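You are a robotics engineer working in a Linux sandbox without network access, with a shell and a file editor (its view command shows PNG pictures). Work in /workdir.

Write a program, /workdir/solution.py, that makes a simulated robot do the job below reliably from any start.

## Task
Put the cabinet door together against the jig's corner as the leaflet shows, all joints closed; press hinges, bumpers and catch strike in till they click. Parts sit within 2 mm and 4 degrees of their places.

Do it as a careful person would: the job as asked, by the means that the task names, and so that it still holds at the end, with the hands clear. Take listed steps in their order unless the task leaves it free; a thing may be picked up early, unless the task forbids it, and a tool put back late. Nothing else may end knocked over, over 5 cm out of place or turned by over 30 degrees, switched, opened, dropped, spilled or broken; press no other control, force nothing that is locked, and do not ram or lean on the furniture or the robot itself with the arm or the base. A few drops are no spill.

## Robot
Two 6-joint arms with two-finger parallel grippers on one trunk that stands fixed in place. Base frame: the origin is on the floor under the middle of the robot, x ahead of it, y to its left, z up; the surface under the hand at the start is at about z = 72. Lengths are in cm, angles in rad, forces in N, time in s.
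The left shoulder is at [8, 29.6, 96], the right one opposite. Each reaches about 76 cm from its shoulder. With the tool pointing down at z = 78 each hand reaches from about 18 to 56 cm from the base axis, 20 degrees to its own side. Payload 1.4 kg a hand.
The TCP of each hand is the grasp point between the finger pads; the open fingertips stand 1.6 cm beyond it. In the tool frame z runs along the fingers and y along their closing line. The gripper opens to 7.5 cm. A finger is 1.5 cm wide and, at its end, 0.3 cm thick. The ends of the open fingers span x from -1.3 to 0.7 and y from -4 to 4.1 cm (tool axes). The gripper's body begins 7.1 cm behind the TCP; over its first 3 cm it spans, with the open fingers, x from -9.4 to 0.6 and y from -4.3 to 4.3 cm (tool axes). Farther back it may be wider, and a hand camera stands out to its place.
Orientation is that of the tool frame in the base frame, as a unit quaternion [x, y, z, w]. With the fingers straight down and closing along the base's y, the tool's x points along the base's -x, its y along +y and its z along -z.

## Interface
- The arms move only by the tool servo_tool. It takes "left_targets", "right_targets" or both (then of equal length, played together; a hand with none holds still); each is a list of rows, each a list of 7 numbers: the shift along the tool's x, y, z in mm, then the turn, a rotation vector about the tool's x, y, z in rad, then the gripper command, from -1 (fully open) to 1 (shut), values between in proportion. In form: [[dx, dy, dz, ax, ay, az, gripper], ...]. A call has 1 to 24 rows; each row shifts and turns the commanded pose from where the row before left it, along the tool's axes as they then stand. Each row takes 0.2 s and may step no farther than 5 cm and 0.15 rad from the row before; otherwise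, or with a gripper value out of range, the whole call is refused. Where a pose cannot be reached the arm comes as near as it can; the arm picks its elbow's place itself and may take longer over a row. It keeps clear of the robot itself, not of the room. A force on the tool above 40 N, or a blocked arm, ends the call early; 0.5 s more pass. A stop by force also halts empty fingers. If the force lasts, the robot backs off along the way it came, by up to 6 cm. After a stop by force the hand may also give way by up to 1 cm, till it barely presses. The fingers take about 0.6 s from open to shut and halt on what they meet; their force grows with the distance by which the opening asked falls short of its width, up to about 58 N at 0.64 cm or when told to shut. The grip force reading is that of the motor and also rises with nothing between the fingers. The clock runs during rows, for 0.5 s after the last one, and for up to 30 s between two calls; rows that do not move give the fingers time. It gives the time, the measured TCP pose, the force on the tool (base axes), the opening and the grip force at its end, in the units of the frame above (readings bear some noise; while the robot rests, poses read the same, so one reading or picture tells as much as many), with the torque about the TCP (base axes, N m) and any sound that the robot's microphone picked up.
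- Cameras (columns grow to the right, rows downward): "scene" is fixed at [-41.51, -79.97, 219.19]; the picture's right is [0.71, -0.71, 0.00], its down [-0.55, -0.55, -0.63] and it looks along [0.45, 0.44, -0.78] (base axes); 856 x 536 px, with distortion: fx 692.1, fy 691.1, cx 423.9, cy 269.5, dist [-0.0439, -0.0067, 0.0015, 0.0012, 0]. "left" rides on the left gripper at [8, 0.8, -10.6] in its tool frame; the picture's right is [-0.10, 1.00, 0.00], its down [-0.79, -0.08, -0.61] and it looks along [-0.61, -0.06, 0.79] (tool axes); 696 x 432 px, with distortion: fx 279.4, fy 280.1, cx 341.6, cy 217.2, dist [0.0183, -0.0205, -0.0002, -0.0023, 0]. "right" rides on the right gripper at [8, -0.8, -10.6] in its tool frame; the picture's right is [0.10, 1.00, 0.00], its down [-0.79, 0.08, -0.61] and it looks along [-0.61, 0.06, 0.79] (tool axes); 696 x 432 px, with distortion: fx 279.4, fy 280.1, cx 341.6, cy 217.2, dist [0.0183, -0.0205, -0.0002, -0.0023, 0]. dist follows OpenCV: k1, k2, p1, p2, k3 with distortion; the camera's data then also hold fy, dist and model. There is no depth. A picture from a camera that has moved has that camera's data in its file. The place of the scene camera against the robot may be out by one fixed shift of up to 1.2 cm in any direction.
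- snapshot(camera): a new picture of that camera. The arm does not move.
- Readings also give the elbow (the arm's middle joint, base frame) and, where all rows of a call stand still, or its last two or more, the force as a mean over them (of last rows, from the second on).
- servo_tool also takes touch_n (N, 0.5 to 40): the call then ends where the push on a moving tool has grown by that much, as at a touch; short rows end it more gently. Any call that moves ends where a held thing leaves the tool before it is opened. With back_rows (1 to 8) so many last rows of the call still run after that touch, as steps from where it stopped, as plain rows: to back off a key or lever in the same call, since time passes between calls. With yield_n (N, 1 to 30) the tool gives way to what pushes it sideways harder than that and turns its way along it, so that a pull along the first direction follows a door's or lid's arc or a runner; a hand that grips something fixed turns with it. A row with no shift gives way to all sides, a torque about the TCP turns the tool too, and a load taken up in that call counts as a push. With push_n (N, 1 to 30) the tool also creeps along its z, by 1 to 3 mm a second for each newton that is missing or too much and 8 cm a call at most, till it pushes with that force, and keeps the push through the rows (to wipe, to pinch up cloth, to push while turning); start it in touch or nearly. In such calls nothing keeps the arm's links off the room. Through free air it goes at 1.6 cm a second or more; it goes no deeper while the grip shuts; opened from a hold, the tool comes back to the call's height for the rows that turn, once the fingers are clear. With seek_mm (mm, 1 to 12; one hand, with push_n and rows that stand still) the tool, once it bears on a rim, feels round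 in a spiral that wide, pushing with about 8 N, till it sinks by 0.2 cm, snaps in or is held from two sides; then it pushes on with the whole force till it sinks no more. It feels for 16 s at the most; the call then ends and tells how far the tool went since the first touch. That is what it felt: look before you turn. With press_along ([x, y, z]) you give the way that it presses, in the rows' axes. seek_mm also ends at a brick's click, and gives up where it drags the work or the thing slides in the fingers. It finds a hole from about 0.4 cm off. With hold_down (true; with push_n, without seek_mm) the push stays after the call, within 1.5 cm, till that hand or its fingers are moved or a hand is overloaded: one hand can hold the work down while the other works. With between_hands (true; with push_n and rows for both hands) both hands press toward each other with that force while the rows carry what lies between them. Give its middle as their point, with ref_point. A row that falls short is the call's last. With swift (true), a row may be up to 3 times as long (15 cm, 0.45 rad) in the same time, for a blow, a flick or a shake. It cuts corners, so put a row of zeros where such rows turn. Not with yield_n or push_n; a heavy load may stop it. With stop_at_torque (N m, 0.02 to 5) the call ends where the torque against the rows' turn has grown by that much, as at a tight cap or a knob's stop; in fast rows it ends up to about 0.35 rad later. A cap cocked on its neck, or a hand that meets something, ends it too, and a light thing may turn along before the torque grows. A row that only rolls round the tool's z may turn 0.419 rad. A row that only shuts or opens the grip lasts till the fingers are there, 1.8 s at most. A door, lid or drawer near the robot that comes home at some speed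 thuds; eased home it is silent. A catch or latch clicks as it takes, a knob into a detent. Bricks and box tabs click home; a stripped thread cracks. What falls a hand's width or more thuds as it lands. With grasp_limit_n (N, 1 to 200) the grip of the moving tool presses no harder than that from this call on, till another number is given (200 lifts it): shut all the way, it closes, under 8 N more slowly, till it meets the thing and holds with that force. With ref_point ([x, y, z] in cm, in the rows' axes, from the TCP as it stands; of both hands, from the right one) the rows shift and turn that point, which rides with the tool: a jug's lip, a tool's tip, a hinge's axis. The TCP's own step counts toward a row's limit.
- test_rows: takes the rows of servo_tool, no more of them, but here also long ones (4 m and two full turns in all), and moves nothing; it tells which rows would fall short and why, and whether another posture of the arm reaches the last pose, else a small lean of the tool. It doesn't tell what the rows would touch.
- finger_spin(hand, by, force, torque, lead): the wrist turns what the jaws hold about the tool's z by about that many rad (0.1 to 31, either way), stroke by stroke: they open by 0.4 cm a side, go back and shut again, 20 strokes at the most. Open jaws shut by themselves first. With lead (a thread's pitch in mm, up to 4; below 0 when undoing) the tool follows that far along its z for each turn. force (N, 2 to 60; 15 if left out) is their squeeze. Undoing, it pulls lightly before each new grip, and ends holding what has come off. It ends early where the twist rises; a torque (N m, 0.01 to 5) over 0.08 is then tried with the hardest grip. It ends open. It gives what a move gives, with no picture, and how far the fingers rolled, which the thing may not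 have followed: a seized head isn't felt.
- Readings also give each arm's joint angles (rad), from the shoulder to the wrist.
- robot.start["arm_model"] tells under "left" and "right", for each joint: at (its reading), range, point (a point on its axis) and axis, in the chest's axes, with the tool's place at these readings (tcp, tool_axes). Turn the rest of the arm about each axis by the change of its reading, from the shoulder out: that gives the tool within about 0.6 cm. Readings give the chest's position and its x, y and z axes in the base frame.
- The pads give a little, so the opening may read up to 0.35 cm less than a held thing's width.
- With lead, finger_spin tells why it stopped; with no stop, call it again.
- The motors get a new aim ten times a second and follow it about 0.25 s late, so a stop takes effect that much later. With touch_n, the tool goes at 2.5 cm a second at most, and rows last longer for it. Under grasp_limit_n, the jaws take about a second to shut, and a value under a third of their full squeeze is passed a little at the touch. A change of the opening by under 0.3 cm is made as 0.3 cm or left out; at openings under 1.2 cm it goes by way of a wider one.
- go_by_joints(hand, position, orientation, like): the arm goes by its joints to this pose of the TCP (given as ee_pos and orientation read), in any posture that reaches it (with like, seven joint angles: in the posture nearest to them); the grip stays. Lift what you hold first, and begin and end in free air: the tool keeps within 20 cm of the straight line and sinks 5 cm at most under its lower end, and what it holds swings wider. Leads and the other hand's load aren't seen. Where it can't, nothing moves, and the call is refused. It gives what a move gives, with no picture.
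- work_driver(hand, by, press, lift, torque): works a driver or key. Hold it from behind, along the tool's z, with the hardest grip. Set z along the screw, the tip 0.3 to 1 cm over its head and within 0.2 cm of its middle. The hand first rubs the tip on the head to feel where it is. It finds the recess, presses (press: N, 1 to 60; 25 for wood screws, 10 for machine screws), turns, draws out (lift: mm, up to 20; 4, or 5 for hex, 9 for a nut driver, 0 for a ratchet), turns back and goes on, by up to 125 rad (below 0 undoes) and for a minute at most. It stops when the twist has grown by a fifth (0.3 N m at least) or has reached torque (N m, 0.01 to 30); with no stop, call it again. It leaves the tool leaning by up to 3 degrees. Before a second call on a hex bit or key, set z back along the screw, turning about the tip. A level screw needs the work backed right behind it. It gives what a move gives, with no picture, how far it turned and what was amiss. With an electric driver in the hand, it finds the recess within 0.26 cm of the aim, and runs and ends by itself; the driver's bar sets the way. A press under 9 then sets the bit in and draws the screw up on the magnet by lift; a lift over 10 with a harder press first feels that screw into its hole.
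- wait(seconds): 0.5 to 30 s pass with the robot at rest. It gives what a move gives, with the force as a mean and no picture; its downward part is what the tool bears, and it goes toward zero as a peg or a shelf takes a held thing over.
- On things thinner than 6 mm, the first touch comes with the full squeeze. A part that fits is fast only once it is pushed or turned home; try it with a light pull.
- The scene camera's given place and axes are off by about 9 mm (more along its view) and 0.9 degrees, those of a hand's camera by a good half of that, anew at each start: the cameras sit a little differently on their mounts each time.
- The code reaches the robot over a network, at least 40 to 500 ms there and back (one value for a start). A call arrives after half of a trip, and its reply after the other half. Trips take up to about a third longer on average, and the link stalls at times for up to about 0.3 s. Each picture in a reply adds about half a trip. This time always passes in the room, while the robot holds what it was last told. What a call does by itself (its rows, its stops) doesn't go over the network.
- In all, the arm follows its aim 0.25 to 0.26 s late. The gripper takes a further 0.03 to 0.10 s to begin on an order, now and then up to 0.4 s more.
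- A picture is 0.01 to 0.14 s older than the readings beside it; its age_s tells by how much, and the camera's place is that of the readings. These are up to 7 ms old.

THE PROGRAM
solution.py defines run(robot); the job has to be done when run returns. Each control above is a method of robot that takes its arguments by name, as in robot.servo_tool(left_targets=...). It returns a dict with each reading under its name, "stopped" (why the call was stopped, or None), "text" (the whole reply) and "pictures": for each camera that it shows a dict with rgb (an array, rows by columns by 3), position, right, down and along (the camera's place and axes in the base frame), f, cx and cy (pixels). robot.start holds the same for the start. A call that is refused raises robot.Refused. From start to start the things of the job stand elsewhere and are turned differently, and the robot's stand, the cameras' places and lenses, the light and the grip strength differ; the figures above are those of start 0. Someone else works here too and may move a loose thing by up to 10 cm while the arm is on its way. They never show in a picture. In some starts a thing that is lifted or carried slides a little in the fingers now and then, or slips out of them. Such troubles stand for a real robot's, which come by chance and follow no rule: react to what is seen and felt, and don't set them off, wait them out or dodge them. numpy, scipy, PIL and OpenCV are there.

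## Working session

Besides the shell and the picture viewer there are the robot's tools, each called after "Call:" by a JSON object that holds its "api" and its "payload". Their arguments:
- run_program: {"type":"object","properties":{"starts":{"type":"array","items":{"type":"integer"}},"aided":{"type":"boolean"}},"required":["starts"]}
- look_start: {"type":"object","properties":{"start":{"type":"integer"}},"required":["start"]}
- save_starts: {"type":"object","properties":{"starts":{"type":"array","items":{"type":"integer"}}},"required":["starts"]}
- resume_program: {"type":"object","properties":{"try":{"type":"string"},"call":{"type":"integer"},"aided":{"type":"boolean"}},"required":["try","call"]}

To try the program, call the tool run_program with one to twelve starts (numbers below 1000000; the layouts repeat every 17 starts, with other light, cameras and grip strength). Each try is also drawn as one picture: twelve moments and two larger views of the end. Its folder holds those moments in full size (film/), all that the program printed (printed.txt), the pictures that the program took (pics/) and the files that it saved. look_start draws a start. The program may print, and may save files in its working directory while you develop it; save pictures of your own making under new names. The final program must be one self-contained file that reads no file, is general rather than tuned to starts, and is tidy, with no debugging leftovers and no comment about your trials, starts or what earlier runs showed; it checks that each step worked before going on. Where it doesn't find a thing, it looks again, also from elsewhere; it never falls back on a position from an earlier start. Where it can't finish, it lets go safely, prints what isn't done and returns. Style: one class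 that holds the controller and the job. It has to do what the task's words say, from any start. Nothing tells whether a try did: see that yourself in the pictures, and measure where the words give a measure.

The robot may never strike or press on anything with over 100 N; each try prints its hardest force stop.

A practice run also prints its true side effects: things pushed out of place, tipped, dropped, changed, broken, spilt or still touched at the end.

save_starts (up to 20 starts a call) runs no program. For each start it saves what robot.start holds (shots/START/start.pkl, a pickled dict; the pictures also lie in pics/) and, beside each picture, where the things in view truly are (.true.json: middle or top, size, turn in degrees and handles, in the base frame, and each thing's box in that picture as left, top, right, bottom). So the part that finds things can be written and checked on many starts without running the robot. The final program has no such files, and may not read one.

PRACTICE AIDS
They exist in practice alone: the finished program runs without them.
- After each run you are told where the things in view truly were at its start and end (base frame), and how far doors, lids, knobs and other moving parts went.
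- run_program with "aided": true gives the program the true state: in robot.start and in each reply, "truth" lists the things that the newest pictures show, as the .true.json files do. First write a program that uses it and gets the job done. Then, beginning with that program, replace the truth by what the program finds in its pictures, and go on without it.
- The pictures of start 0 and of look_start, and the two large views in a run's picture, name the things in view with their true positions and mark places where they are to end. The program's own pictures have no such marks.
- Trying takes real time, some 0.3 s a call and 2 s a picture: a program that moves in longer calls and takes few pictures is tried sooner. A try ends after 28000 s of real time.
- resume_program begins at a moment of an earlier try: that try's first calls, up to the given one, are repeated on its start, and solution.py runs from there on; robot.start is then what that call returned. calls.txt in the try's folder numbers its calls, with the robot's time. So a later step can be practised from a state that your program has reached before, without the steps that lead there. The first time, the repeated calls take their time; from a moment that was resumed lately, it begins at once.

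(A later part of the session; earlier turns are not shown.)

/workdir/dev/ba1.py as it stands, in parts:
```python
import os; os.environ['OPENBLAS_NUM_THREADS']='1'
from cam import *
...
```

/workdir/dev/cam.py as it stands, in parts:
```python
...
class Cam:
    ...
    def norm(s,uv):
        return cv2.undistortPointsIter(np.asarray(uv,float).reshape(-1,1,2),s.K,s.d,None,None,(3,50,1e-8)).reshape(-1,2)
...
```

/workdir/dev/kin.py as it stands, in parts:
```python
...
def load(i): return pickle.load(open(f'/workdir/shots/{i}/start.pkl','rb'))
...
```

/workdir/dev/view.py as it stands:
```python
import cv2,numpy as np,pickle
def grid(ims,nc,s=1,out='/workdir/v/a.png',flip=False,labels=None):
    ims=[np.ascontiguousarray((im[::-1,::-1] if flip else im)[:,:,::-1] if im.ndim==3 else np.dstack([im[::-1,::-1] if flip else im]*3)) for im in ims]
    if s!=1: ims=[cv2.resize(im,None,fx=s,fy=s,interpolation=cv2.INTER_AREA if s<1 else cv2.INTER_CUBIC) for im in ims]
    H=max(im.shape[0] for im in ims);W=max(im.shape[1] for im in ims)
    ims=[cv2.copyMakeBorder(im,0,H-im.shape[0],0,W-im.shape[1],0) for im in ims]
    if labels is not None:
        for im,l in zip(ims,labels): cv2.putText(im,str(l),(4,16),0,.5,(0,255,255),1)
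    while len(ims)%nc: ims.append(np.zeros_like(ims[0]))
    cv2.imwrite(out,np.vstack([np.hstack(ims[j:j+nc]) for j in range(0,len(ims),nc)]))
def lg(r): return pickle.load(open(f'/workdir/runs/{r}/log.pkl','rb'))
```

View /workdir/v/a.png

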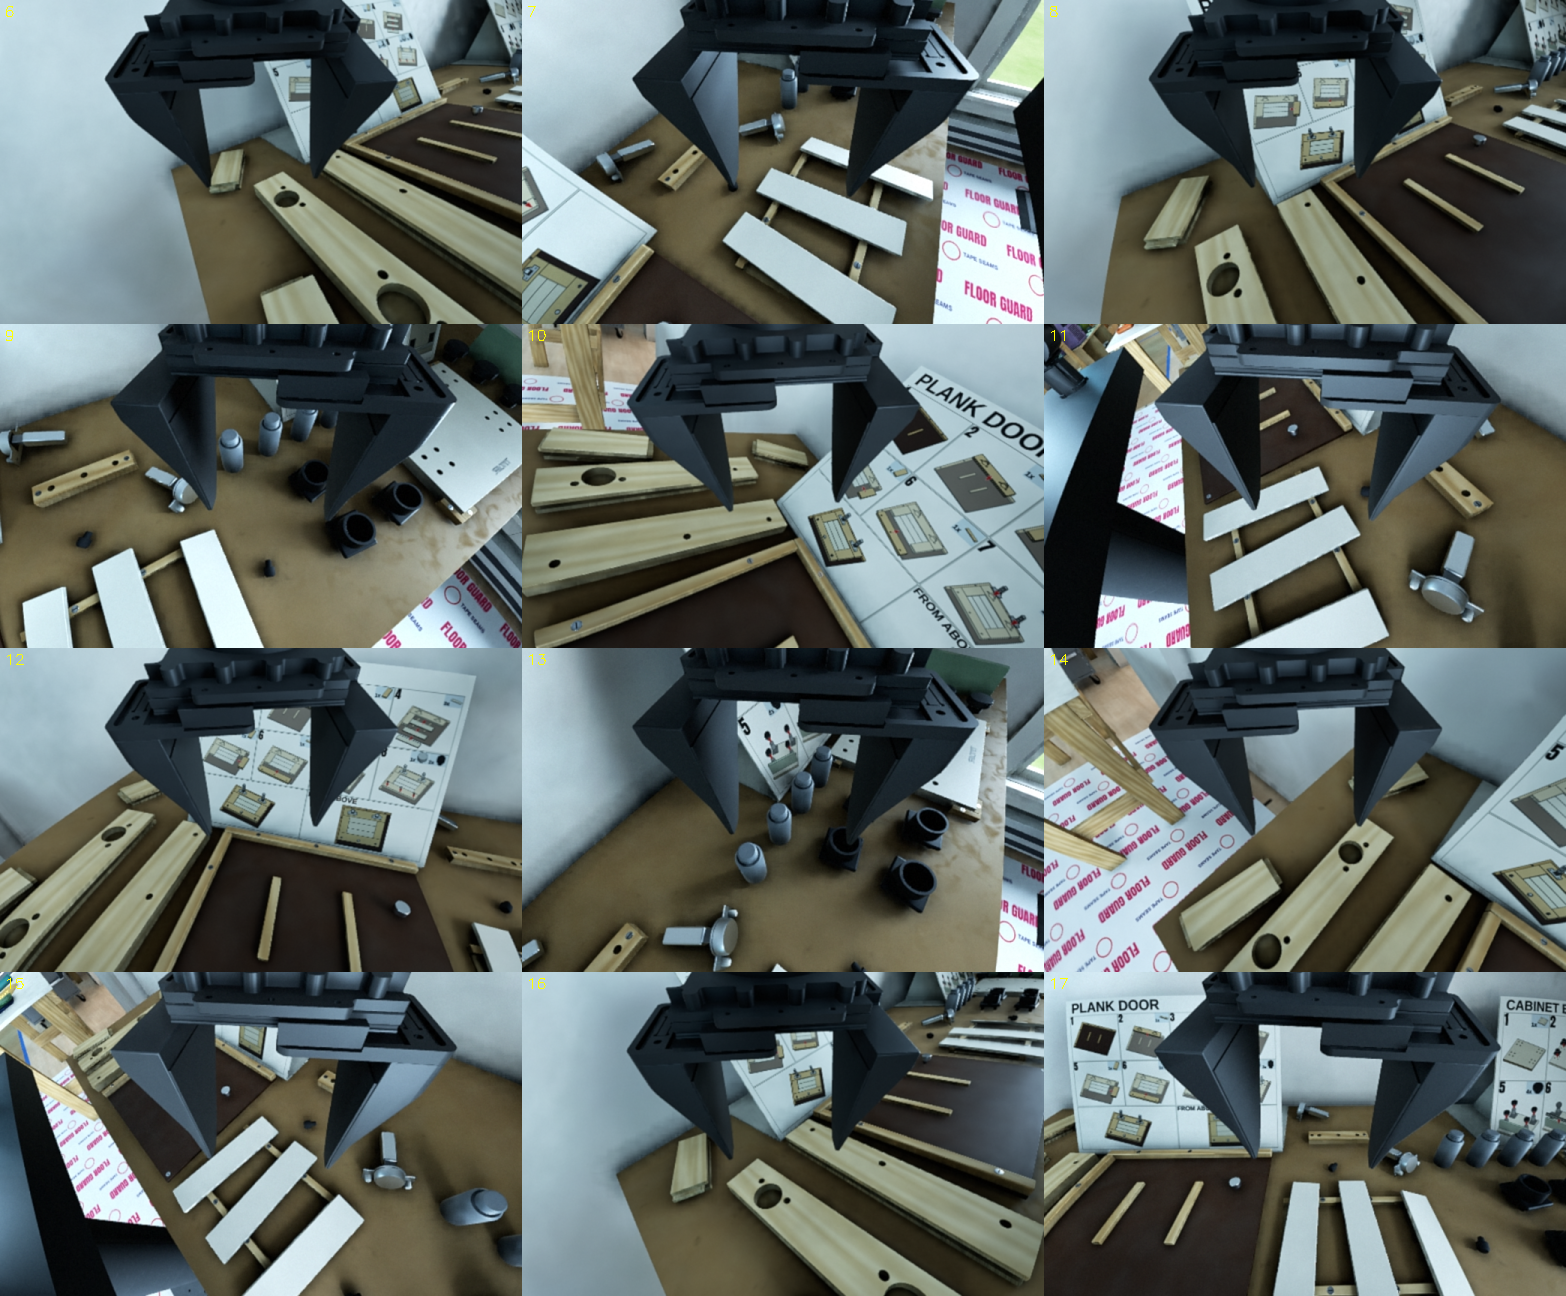

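```bash
cd /workdir/dev; python -c "
from view import *
L=lg('006_start16');S=L['shots']
ii=list(range(24,36))
grid([S[i]['pic']['rgb'][0:300,120:570] for i in ii],3,1.15,flip=True,labels=ii)
ii=list(range(36,50))
grid([S[i]['pic']['rgb'][0:300,70:620] for i in ii],3,1,flip=True,labels=ii,out='/workdir/v/b.png')
"
```

```text
(no output)
```

View /workdir/v/a.png

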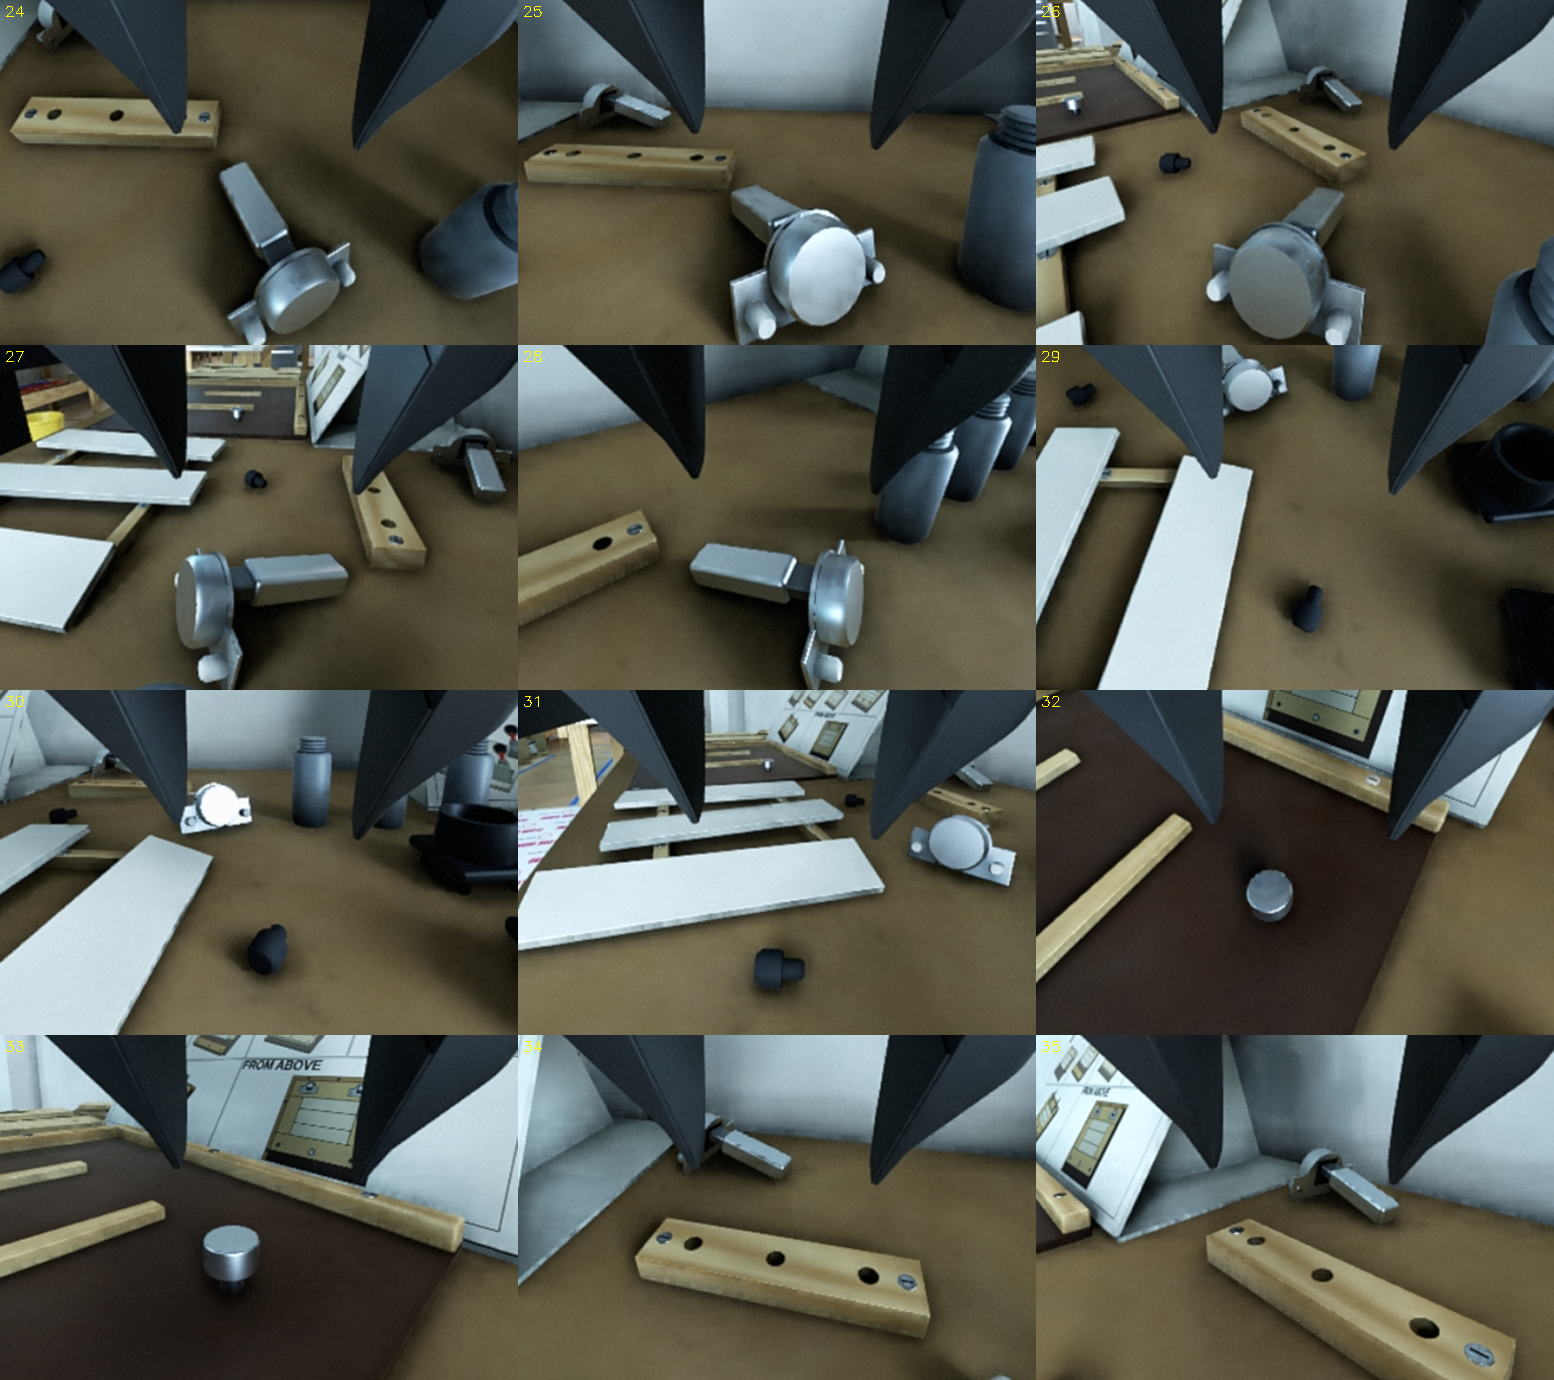

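View /workdir/v/b.png

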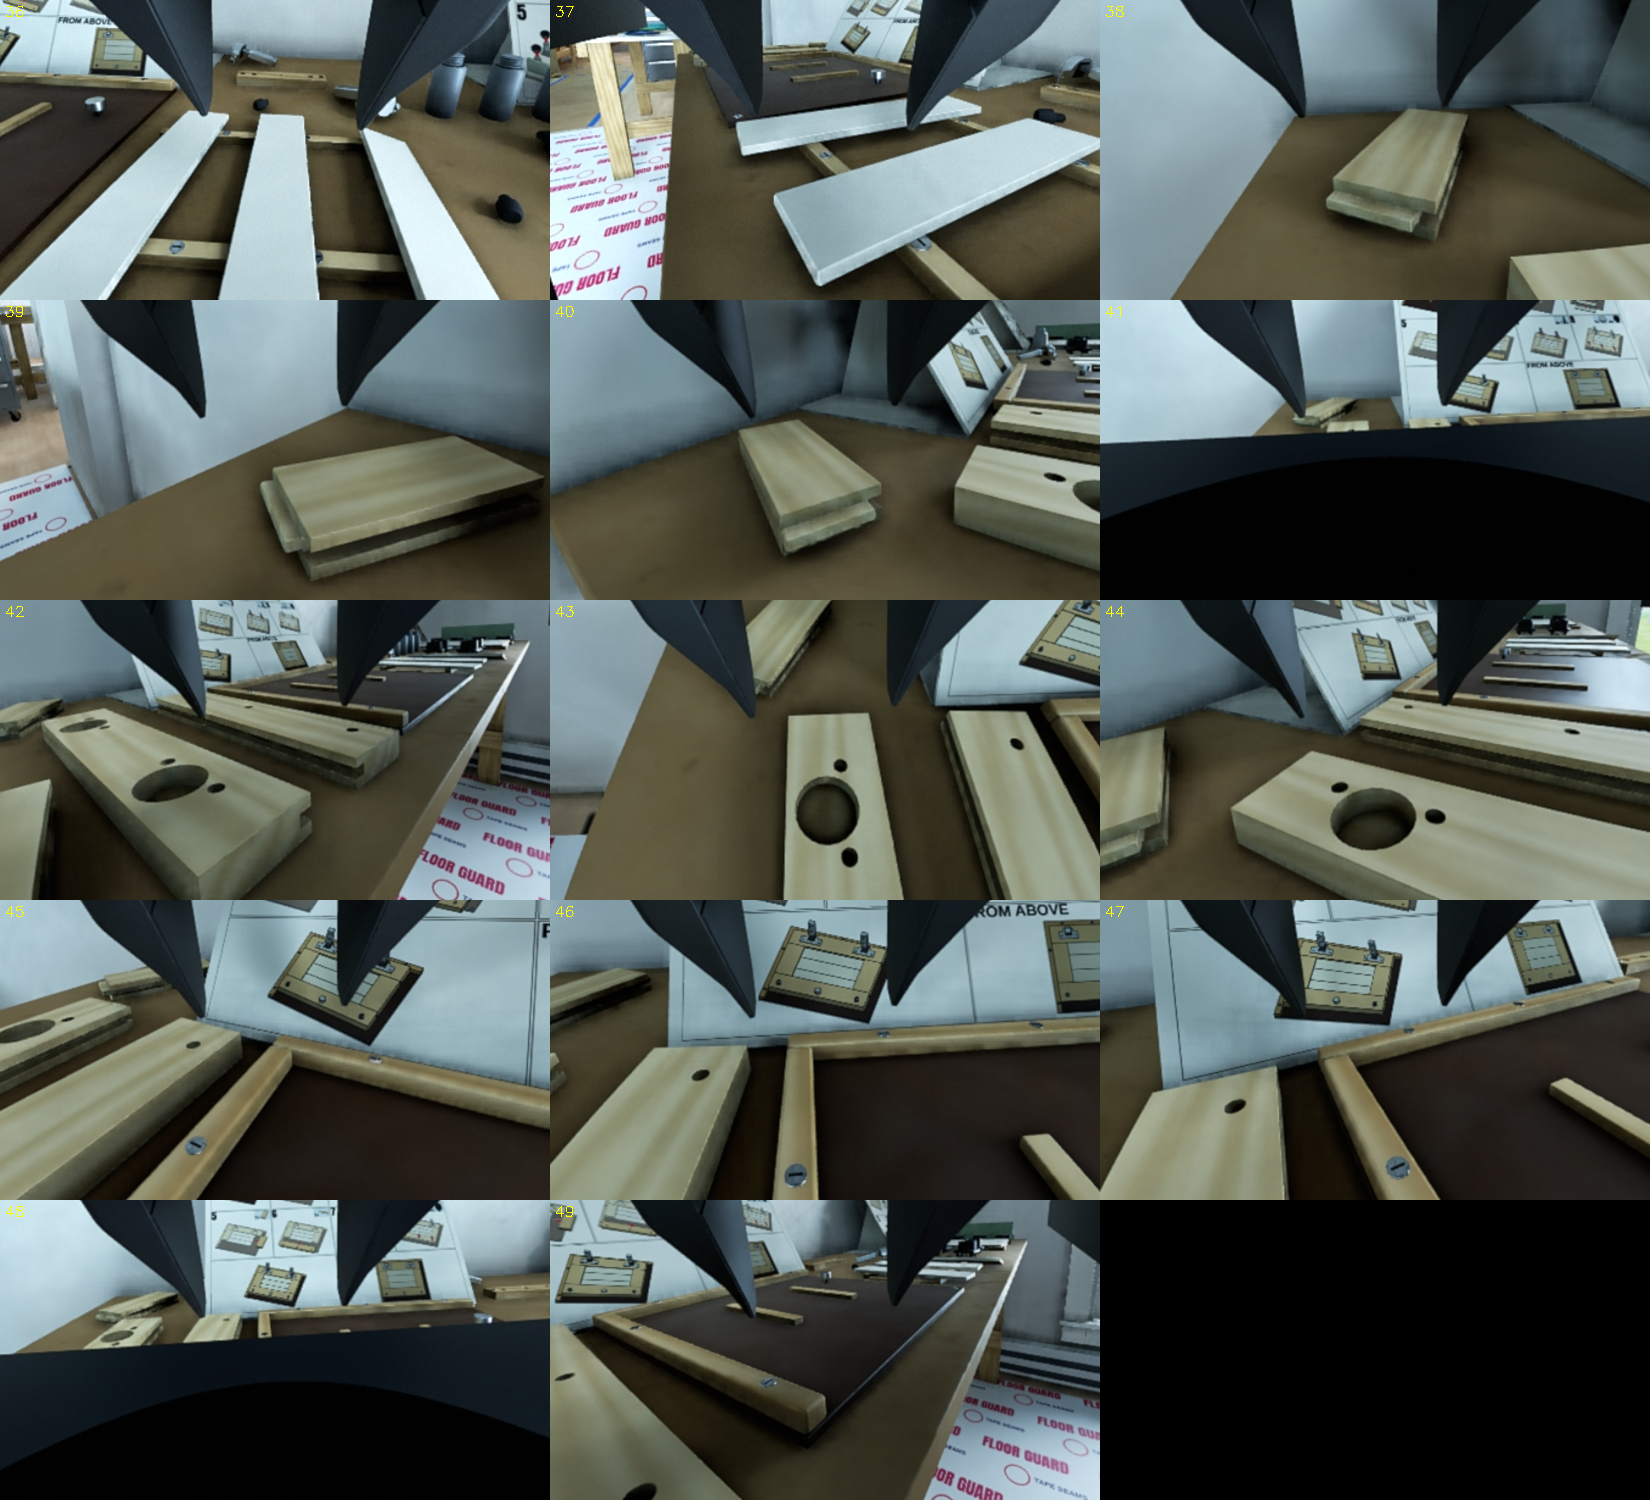

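```bash
cd /workdir/dev; df -h /workdir | tail -1; nproc; cat > core0.py <<'E'
import os
os.environ.setdefault("OPENBLAS_NUM_THREADS", "1")
import cv2
import numpy as np
from scipy.spatial.transform import Rotation

X, Y, Z = np.eye(3)
HANDS = {"left": 1, "right": -1}
SHOULDER = np.array([6.0, 30.0, 96.0])
LINKS = np.array([SHOULDER, [2, 0, 0], [0, 0, 26.4], [24.5, 0, 6], [0, 0, -7.4], [0, 0, 0]])
AXES = np.array([-Z, Y, Y, Y, X, Z])
ZEROS = np.array([0, 0, 1, 1, 1, 0]) * np.pi / 2
LIMITS = np.array([[-2.583, -1.536, 0.24, -1.536, 0.035, -2.059], [3.019, 2.059, 3.054, 1.536, 3.107, 2.059]])
WRIST = np.array([-4.4, 0, -16.63])
MASSES = np.array([1.5, 1.0, 0.45, 0.4, 0.7])

def pose(shift=(0, 0, 0), turn=(0, 0, 0)):
    shift, turn = np.broadcast_arrays(np.asarray(shift, float), np.asarray(turn, float))
    out = np.zeros(shift.shape[:-1] + (4, 4))
    out[..., :3, :3] = Rotation.from_rotvec(turn.reshape(-1, 3).copy()).as_matrix().reshape(shift.shape + (3,))
    out[..., :3, 3] = shift
    out[..., 3, 3] = 1
    return out
def turned(axis, degrees):
    return pose(turn=np.multiply.outer(np.radians(degrees), axis))
def inv(frame):
    out = np.zeros_like(frame)
    out[..., :3, :3] = np.swapaxes(frame[..., :3, :3], -1, -2)
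    out[..., :3, 3:] = -out[..., :3, :3] @ frame[..., :3, 3:]
    out[..., 3, 3] = 1
    return out
def apply(frame, points):
    return np.asarray(points) @ np.swapaxes(frame[..., :3, :3], -1, -2) + frame[..., None, :3, 3]
def rotvec(frame):
    return Rotation.from_matrix(frame[..., :3, :3].reshape(-1, 3, 3)).as_rotvec().reshape(frame.shape[:-2] + (3,))
def mirrored(hand, frame):
    flip = np.array([1, HANDS[hand], 1, 1])
    return frame * flip * flip[:, None]
DOWN = turned(Y, 180)
def forward(hand, joints):
    frame, frames = np.eye(4), []
    for i in range(6):
        frame = frame @ pose(LINKS[i], np.multiply.outer(joints[..., i] - ZEROS[i], AXES[i]))
        frames.append(frame)
    frames.append(frame @ DOWN @ pose(-WRIST))
    return mirrored(hand, np.stack(frames, -3))
def inverse(hand, tool):
    link = mirrored(hand, tool) @ pose(WRIST) @ DOWN
    x, y, z = np.moveaxis(link[..., :3, 3] - SHOULDER, -1, 0)
    swing = -np.arctan2(y, x)
    m = pose(turn=np.multiply.outer(swing, Z)) @ link
    pitch = np.arctan2(m[..., 0, 2], m[..., 2, 2])
    out = np.hypot(x, y) - LINKS[1, 0] - LINKS[4, 2] * np.sin(pitch)
    up = z - LINKS[4, 2] * np.cos(pitch)
    upper, fore, span = LINKS[2, 2], np.linalg.norm(LINKS[3]), np.hypot(out, up)
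    bend = np.arccos(np.clip((span**2 - upper**2 - fore**2) / (2 * upper * fore), -1, 1))
    lift = np.arctan2(out, up) - np.arctan2(fore * np.sin(bend), upper + fore * np.cos(bend))
    elbow = bend + np.arctan2(LINKS[3, 2], LINKS[3, 0])
    return np.stack([swing, lift, elbow, pitch + np.pi - lift - elbow,
                     np.pi / 2 - np.arcsin(np.clip(m[..., 1, 2], -1, 1)), np.arctan2(m[..., 1, 0], m[..., 1, 1])], -1)
def slack(joints):
    return np.minimum(joints - LIMITS[0], LIMITS[1] - joints).min(-1)
def aimed(x, y, z, yaw=0, pitch=0, lean=0, roll=0):
    return pose([x, y, z]) @ turned(Z, yaw) @ turned(Y, -pitch) @ turned(X, lean) @ turned(Z, roll) @ DOWN
E
python -c "
from core0 import *
from view import *
np.set_printoptions(precision=3,suppress=True,linewidth=200)
L=lg('006_start16');E=[]
for s in L['shots']:
    h=s['hand'];r=s['read'];q=np.array(r[h+'_joint angles'])[[0,1,3,4,5,6]]
    T=pose(r[h+'_ee_pos'],Rotation.from_quat(r[h+'_orientation']).as_rotvec())
    F=forward(h,q)[-1];qc=inverse(h,pose(s['cmd'][0],Rotation.from_matrix(s['cmd'][1]).as_rotvec()))
    E.append(np.r_[(F-T)[:3,3],inverse(h,T)-q]); 
    if h=='right':print(s['tag'],np.degrees(qc-q).round(2),r[h+'_ft_force'],r[h+'_moment'])
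E=np.array(E);print(E.mean(0),E.std(0)); print(r)
"

```

```text
/dev/vda        252G  2.0G   80G   3% /
2
finger [ 0.2  -0.24  0.52 -0.53  0.15  0.07] [0.8, -0.2, 0.5] [0.01, 0.04, 0.0]
finger [ 0.14  0.04 -0.05 -0.13  0.15  0.07] [0.1, -0.9, -0.2] [0.03, 0.01, -0.04]
finger [ 0.2   0.04 -0.05 -0.13  0.15  0.07] [-0.9, -0.5, 0.4] [-0.02, -0.01, -0.01]
survey [ 0.04  0.38 -0.16 -0.08 -0.3   0.4 ] [-0.7, -0.4, -0.2] [-0.02, -0.03, 0.04]
survey [-0.05  0.83 -0.59  0.22 -0.11 -0.33] [-1.1, 0.9, -0.9] [0.0, -0.03, -0.01]
survey [ 0.26  0.35  0.08  0.08 -0.32 -0.21] [-2.2, -0.5, 0.5] [0.01, -0.05, 0.01]
survey [-0.19 -0.39  0.3  -0.1   0.05  0.01] [6.2, -2.4, 0.2] [0.07, 0.0, 0.03]
survey [ 0.27 -0.47  0.45 -0.19  0.22 -0.34] [1.1, 0.8, -0.7] [0.02, 0.02, -0.04]
survey [ 0.28  0.22 -0.26 -0.17  0.3   0.01] [1.1, 0.6, 0.1] [-0.01, 0.03, -0.01]
survey [-0.07  0.09  0.11 -0.35 -0.33 -0.  ] [-0.1, 1.0, 1.6] [-0.02, 0.06, -0.04]
survey [ 0.09  0.36 -0.54  0.27  0.07 -0.08] [-0.5, -0.4, -1.2] [0.02, -0.02, 0.0]
survey [-0.1   0.48 -0.46  0.49 -0.56 -0.03] [-2.3, -0.1, -1.1] [0.02, -0.01, 0.01]
hinge [-0.05  0.01  0.14 -0.25 -0.23 -0.16] [2.8, 0.4, 0.1] [-0.03, 0.01, -0.04]
hinge [ 0.04  0.46 -0.05  0.09 -0.39 -0.01] [-0.6, 0.6, -0.2] [0.01, 0.02, -0.05]
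hinge [-0.3   0.78 -0.39  0.05 -0.41 -0.34] [0.0, 0.1, 0.7] [-0.03, 0.02, 0.04]
hinge [ 0.27  0.34  0.09 -0.27  0.13  0.05] [-0.6, 0.2, -0.1] [0.04, -0.02, 0.0]
hinge [ 0.11  0.68 -0.54  0.2  -0.16  0.15] [1.7, -0.2, 1.0] [0.04, 0.01, 0.03]
bumper [-0.2   0.86 -0.42  0.16 -0.41 -0.6 ] [0.7, 0.5, 0.6] [0.02, 0.02, -0.01]
bumper [ 0.09  0.01 -0.08  0.44 -0.35  0.01] [-0.1, 0.9, 1.6] [-0.01, 0.02, -0.04]
bumper [ 0.2   0.71 -0.09 -0.09 -0.09 -0.13] [0.6, 0.1, 0.9] [0.01, -0.02, -0.02]
strike [ 0.12 -0.5  -1.57  0.75  0.1   0.05] [8.2, 5.4, -1.0] [-0.03, 0.03, -0.01]
strike [-0.08  0.03  0.08 -0.04 -0.55 -0.25] [0.0, -0.6, -0.5] [0.0, 0.0, -0.01]
block [ 0.36  0.54 -0.29 -0.13  0.38  0.28] [-0.9, -0.7, 0.1] [0.01, 0.01, 0.05]
block [-0.01  0.15  0.42 -0.54 -0.52 -0.08] [0.2, 0.0, 1.0] [0.0, 0.01, -0.02]
plank [-0.01  0.07 -0.02  0.05 -0.04  0.05] [-0.1, 0.1, 0.4] [-0.04, 0.03, 0.01]
plank [ 0.03  0.04 -0.29  0.67 -0.13 -0.11] [-0.8, -0.4, 1.7] [-0.02, 0.01, -0.05]
[ 0.003 -0.001  0.008  0.     0.    -0.     0.001  0.    -0.   ] [0.028 0.029 0.031 0.001 0.001 0.002 0.002 0.001 0.001]
{'stopped': None, 'time': 214.2, 'left_ee_pos': [27.07, 21.71, 78.07], 'left_orientation': [0.397, 0.85, -0.143, 0.314], 'left_ft_force': [-0.7, -0.6, 1.6], 'left_mean force': [0.02, -1.16, 1.71], 'left_moment': [0.02, 0.01, 0.08], 'left_opening': 7.5, 'left_finger_force': 0.1, 'left_joint angles': [0.164, -0.031, 0.0, 2.953, -0.358, 1.141, -0.579], 'left_elbow': [7.2, 29.81, 122.41], 'right_ee_pos': [31.79, -30.07, 91.78], 'right_orientation': [-0.003, 1.0, 0.002, 0.0], 'right_ft_force': [0.3, -0.2, -0.5], 'right_mean force': [-0.26, 0.15, 0.16], 'right_moment': [0.02, 0.02, 0.05], 'right_opening': 7.5, 'right_finger_force': 0.0, 'right_joint angles': [-0.003, 0.143, 0.0, 1.92, 1.077, 1.567, -0.01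], 'right_elbow': [11.81, -29.99, 122.09], "left joints allow a turn about the tool's z of": [0.698, 0.0], 'chest position': [0.0, -0.02, 96.0], 'chest axes': [[1.0, 0.0, 0.0], [0.0, 1.0, 0.0], [0.0, 0.0, 1.0]]}
```

```bash
cd /workdir/dev; python -c "
from view import *
L=lg('006_start1');S=L['shots']
ii=[i for i,s in enumerate(S) if s['tag'] in('grip','hingeup')]
grid([S[i]['pic']['rgb'] for i in ii][:12],3,.75,flip=True,labels=ii)
"
```

```text
(no output)
```

View /workdir/v/a.png

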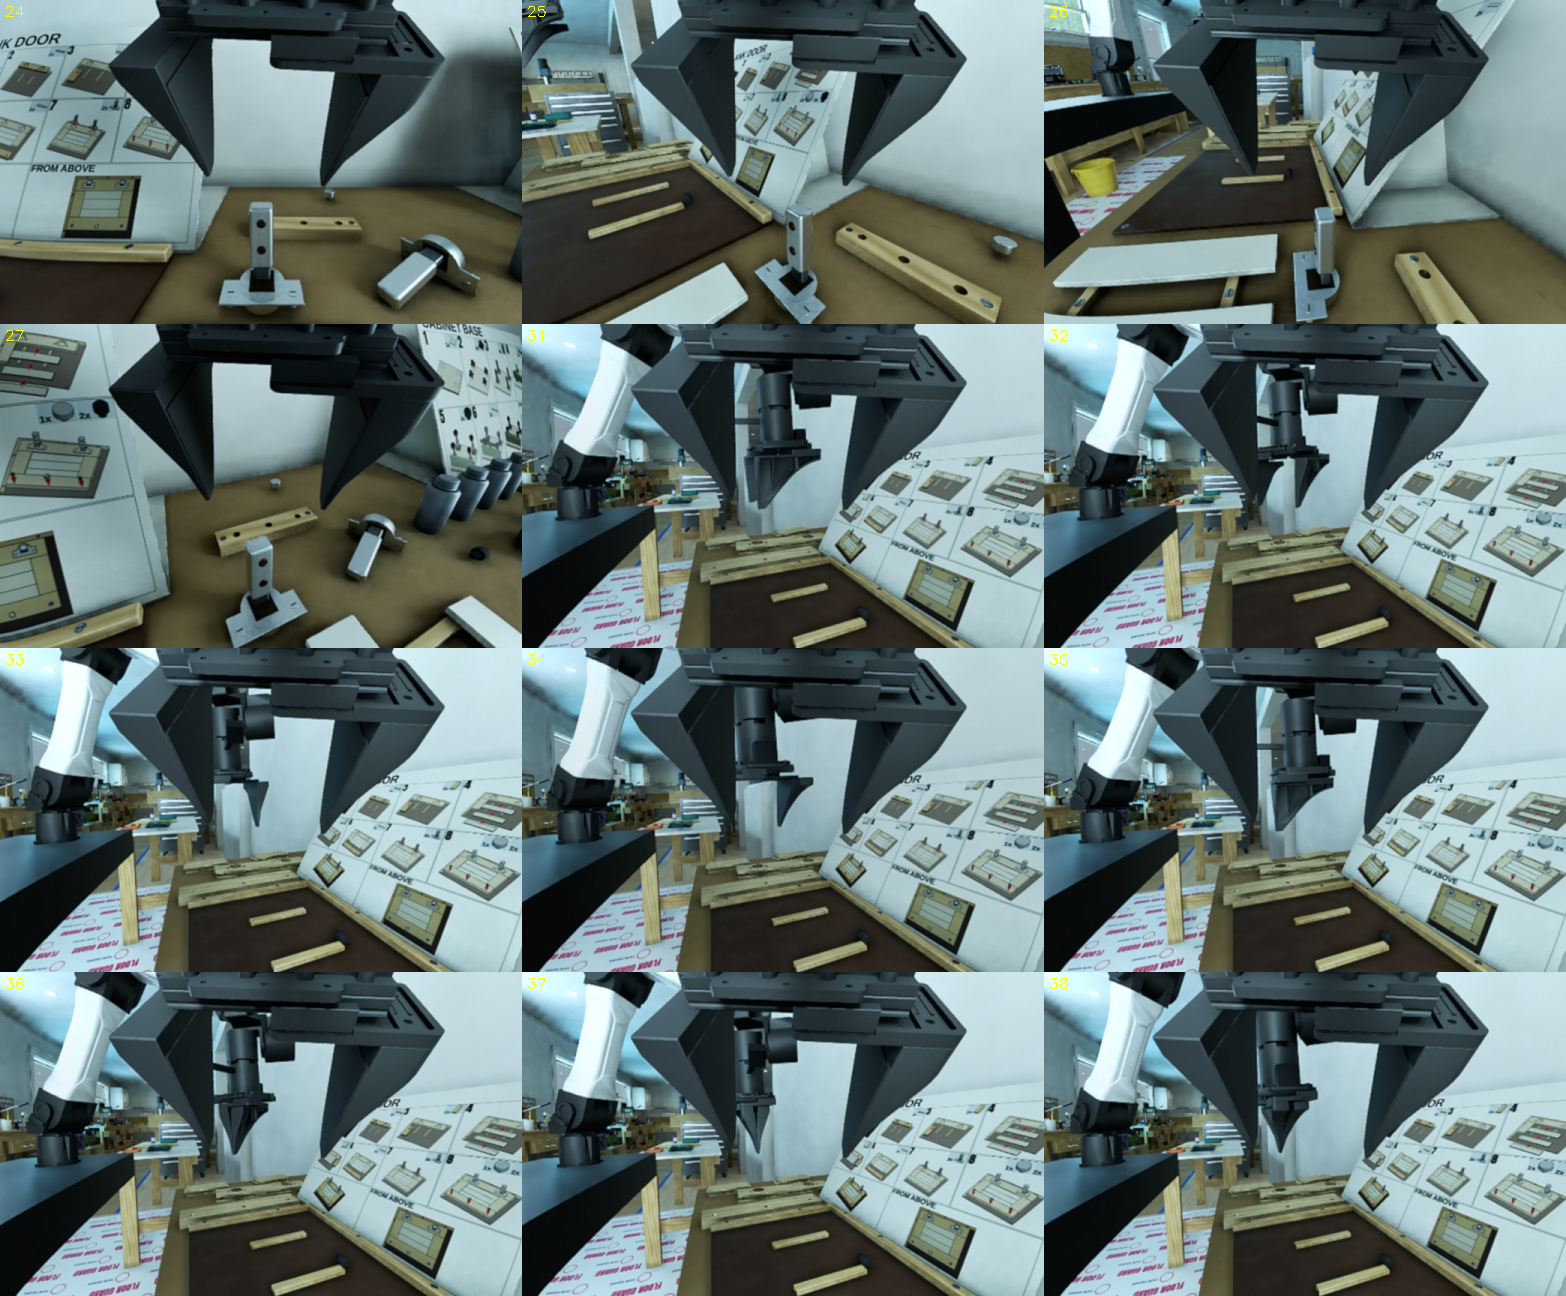

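```bash
cd /workdir/dev; cat >> core0.py <<'E'
SURVEY = np.array([[32, 50, 90, 15, -15, 0], [45, 50, 87, 0, 25, 0], [40, 44, 86, -50, 10, 0], [30, 36, 92, -10, -20, 25],
                   [45, 28, 90, 0, 15, 0], [42, 20, 86, 40, 35, 0], [46, 12, 88, -15, 20, -20], [32, 12, 87, -65, -10, 0],
                   [28, 22, 95, 0, -25, 0], [36, 30, 88, 65, -5, 0], [40, 38, 86, -15, 42, -15]])
E
python -c "
from core0 import *
np.set_printoptions(precision=2,suppress=True,linewidth=200)
for s in SURVEY:
  o=[]
  for h,dy in (('left',0),('right',-50)):
    T=aimed(*(s+[0,dy,0,0,0,0]));q=inverse(h,T);o+=[np.degrees(q).round(0),slack(q).round(2)]
  P=apply(T,[[-9.4,4.5,-7],[-9.4,-4.5,-7],[0,0,1.6],[-9,0,-17]]);print(*o,(47+(P[:,2]-72)*.53-P[:,0]).min().round(1),apply(T,[[8,0,-10.6]])[0])
"
python -c "
from view import *
L=lg('006_start16');print({k:v for k,v in L['shots'][9]['pic'].items() if k!='rgb'})"
```

```text
[-33.  37.  78.  79.  95. -17.] 0.15 [43. 55. 47. 91. 83. 27.] -0.06 15.1 [ 27.19  -1.29 102.31]
[-29.  28.  95.  35.  78. -27.] 0.93 [ 40.  42.  73.  46. 106.  37.] 0.74 8.5 [33.27  0.   93.23]
[-20.  25. 100.  51.  81. -70.] 0.64 [ 33.  36.  84.  59. 100.  83.] 0.5 10.3 [33.75  1.45 95.05]
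[  5.  19. 106.  72. 117.  -6.] 0.27 [ 13.  18. 107.  63.  59.  25.] 0.44 18.3 [ 25.05 -17.68 103.76]
[ 3. 24. 94. 48. 91.  3.] 0.7 [12. 25. 91. 49. 93. 11.] 0.68 9.1 [ 34.53 -22.    98.17]
[ 24.  18. 115.  31. 121.  59.] 1.0 [ -7.  11. 124.  19.  65. -41.] 0.88 11.0 [ 32.32 -38.12  90.09]
[17. 31. 91. 38. 71.  2.] 0.87 [ -3.  28.  94.  42. 114.  12.] 0.8 5.1 [ 36.39 -31.67  94.62]
[ 40.  31.  93.  65.  94. -24.] 0.4 [-27.  19. 110.  58.  84.  38.] 0.52 17.2 [ 29.45 -32.53  98.83]
[14. 23. 93. 88. 84. 12.] -0.01 [ 3. 21. 95. 88. 89.  3.] -0.0 21.0 [ 25.23 -28.   107.99]
[ -9.  17. 109.  57.  86.  56.] 0.55 [ 25.  24. 100.  60.  93. -40.] 0.49 14.4 [ 33.02 -26.39  99.26]
[-27.  12. 126.  19.  51. -39.] 0.85 [ 41.  25. 107.  37. 133.  57.] 0.79 12.9 [28.35 -6.04 88.26]
{'position': array([ 32.13, -33.55, 100.33]), 'right': array([ 0.461 ,  0.8832, -0.0863]), 'down': array([ 0.7973, -0.3695,  0.4774]), 'along': array([ 0.3897, -0.2889, -0.8745]), 'f': 279.4, 'cx': 341.6, 'cy': 217.2, 'fy': 280.1, 'dist': array([ 0.0183, -0.0205, -0.0002, -0.0023,  0.    ]), 'model': 'radial', 'age_s': 0.039}
```

```bash
cd /workdir/dev; python -c "
from core0 import *
import pickle
np.set_printoptions(precision=4,suppress=True,linewidth=200)
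for h in HANDS:
  M=[]
  for i in range(34):
    r=pickle.load(open(f'/workdir/shots/{i}/start.pkl','rb'));c=r['pictures'][h]
    T=pose(r[h+'_ee_pos'],Rotation.from_quat(r[h+'_orientation']).as_rotvec())
    C=pose(c['position'],Rotation.from_matrix(np.array([c['right'],c['down'],c['along']]).T).as_rotvec())
    m=inv(T)@C;M.append(np.r_[m[:3,3],rotvec(m)])
  M=np.array(M);print(M.mean(0),M.std(0))
"

```

```text
[  7.9462   0.7672 -10.6419  -0.4959  -0.5475   1.6019] [0.1037 0.0978 0.0815 0.0012 0.0013 0.0009]
[  7.944   -0.7819 -10.5998  -0.5328  -0.4836   1.4156] [0.0366 0.0351 0.0195 0.0013 0.0014 0.0011]
```

```bash
cd /workdir/dev; sed -i 's/\[32, 50, 90, 15, -15, 0\]/[30, 50, 86, 15, -8, 0]/; s/\[28, 22, 95, 0, -25, 0\]/[28, 22, 88, 0, -22, 0]/' core0.py
cat > proxy.py <<'E'
import pickle,time
import numpy as np
class Proxy:
    def __init__(s,robot):
        s._r=robot; s.start=robot.start; s.Refused=robot.Refused; s.log=[]; s.tag=''
    def __getattr__(s,name):
        f=getattr(s._r,name)
        def g(**kw):
            r=f(**kw)
            s.log.append((name,kw,{k:(v if k!='pictures' else {c:{a:b for a,b in p.items() if a!='rgb'} for c,p in v.items()}) for k,v in r.items()},s.tag))
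            return r
        return g
    def save(s):
        st={k:v for k,v in s.start.items() if k!='pictures'}
        pickle.dump((st,s.log),open('calls.pkl','wb'))
E
cat > ../solution.py <<'E'
import sys; sys.path.insert(0,'/workdir/dev')
from core0 import *
from proxy import Proxy
import pickle,time
def reading(r,h): return pose(r[h+'_ee_pos'],Rotation.from_quat(r[h+'_orientation']).as_rotvec())
def run(robot):
    t0=time.time();rb=Proxy(robot); cmd={h:reading(robot.start,h) for h in HANDS}; g={h:-1. for h in HANDS}; cmds=[]
    def play(paths,still=0):
        rows={}
        for h,P in paths.items():
            D=inv(np.concatenate([cmd[h][None],P[:-1]]))@P; cmd[h]=P[-1]
            rows[h]=np.c_[D[:,:3,3]*10,rotvec(D),np.full(len(D),g[h])].tolist()+[[0]*6+[g[h]]]*still
        for k in range(0,len(rows[h]),24):
            r=rb.servo_tool(**{h+'_targets':v[k:k+24] for h,v in rows.items()})
        cmds.append((len(rb.log)-1,dict(cmd)))
        for h in paths:
            e=(reading(r,h)-cmd[h])[:3,3]
            if np.linalg.norm(e)>1.2 or r['stopped']: print('SHORT',rb.tag,h,e,r['stopped']); cmd[h]=reading(r,h)
    def move(goals,still=0):
        for n in range(2,200):
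            s=np.linspace(0,1,n+1); s=(s+.6*(3*s*s-2*s**3-s))[:,None]; paths={}
            for h,T in goals.items():
                P=forward(h,inverse(h,cmd[h])*(1-s)+inverse(h,T)*s)[:,-1]; P[:,:3,3]=cmd[h][:3,3]*(1-s)+T[:3,3]*s; paths[h]=P
            D=np.concatenate([inv(P[:-1])@P[1:] for P in paths.values()])
            if np.linalg.norm(D[:,:3,3],axis=1).max()<4.8 and np.linalg.norm(rotvec(D),axis=1).max()<.145: break
        play({h:P[1:] for h,P in paths.items()},still)
    def snap():
        for h in HANDS: rb.snapshot(camera=h)
    rb.tag='finger'
    move({'left':aimed(40,40,104,0,60),'right':aimed(40,-25,104,0,60)},1); snap()
    for w in (4,0):
        for h in HANDS: g[h]=1-2*w/7.5
        play({h:cmd[h][None] for h in HANDS},2)
        if w: snap()
    rb.tag='survey'
    for s in SURVEY:
        move({'left':aimed(*s),'right':aimed(*(s-[0,50,0,0,0,0]))},1); snap(); rb.wait(seconds=.5); cmds.append((len(rb.log)-1,dict(cmd)))
    rb.save(); pickle.dump(cmds,open('cmds.pkl','wb')); print('real',t0%10000,time.time()-t0)
E
```

```text
(no output)
```

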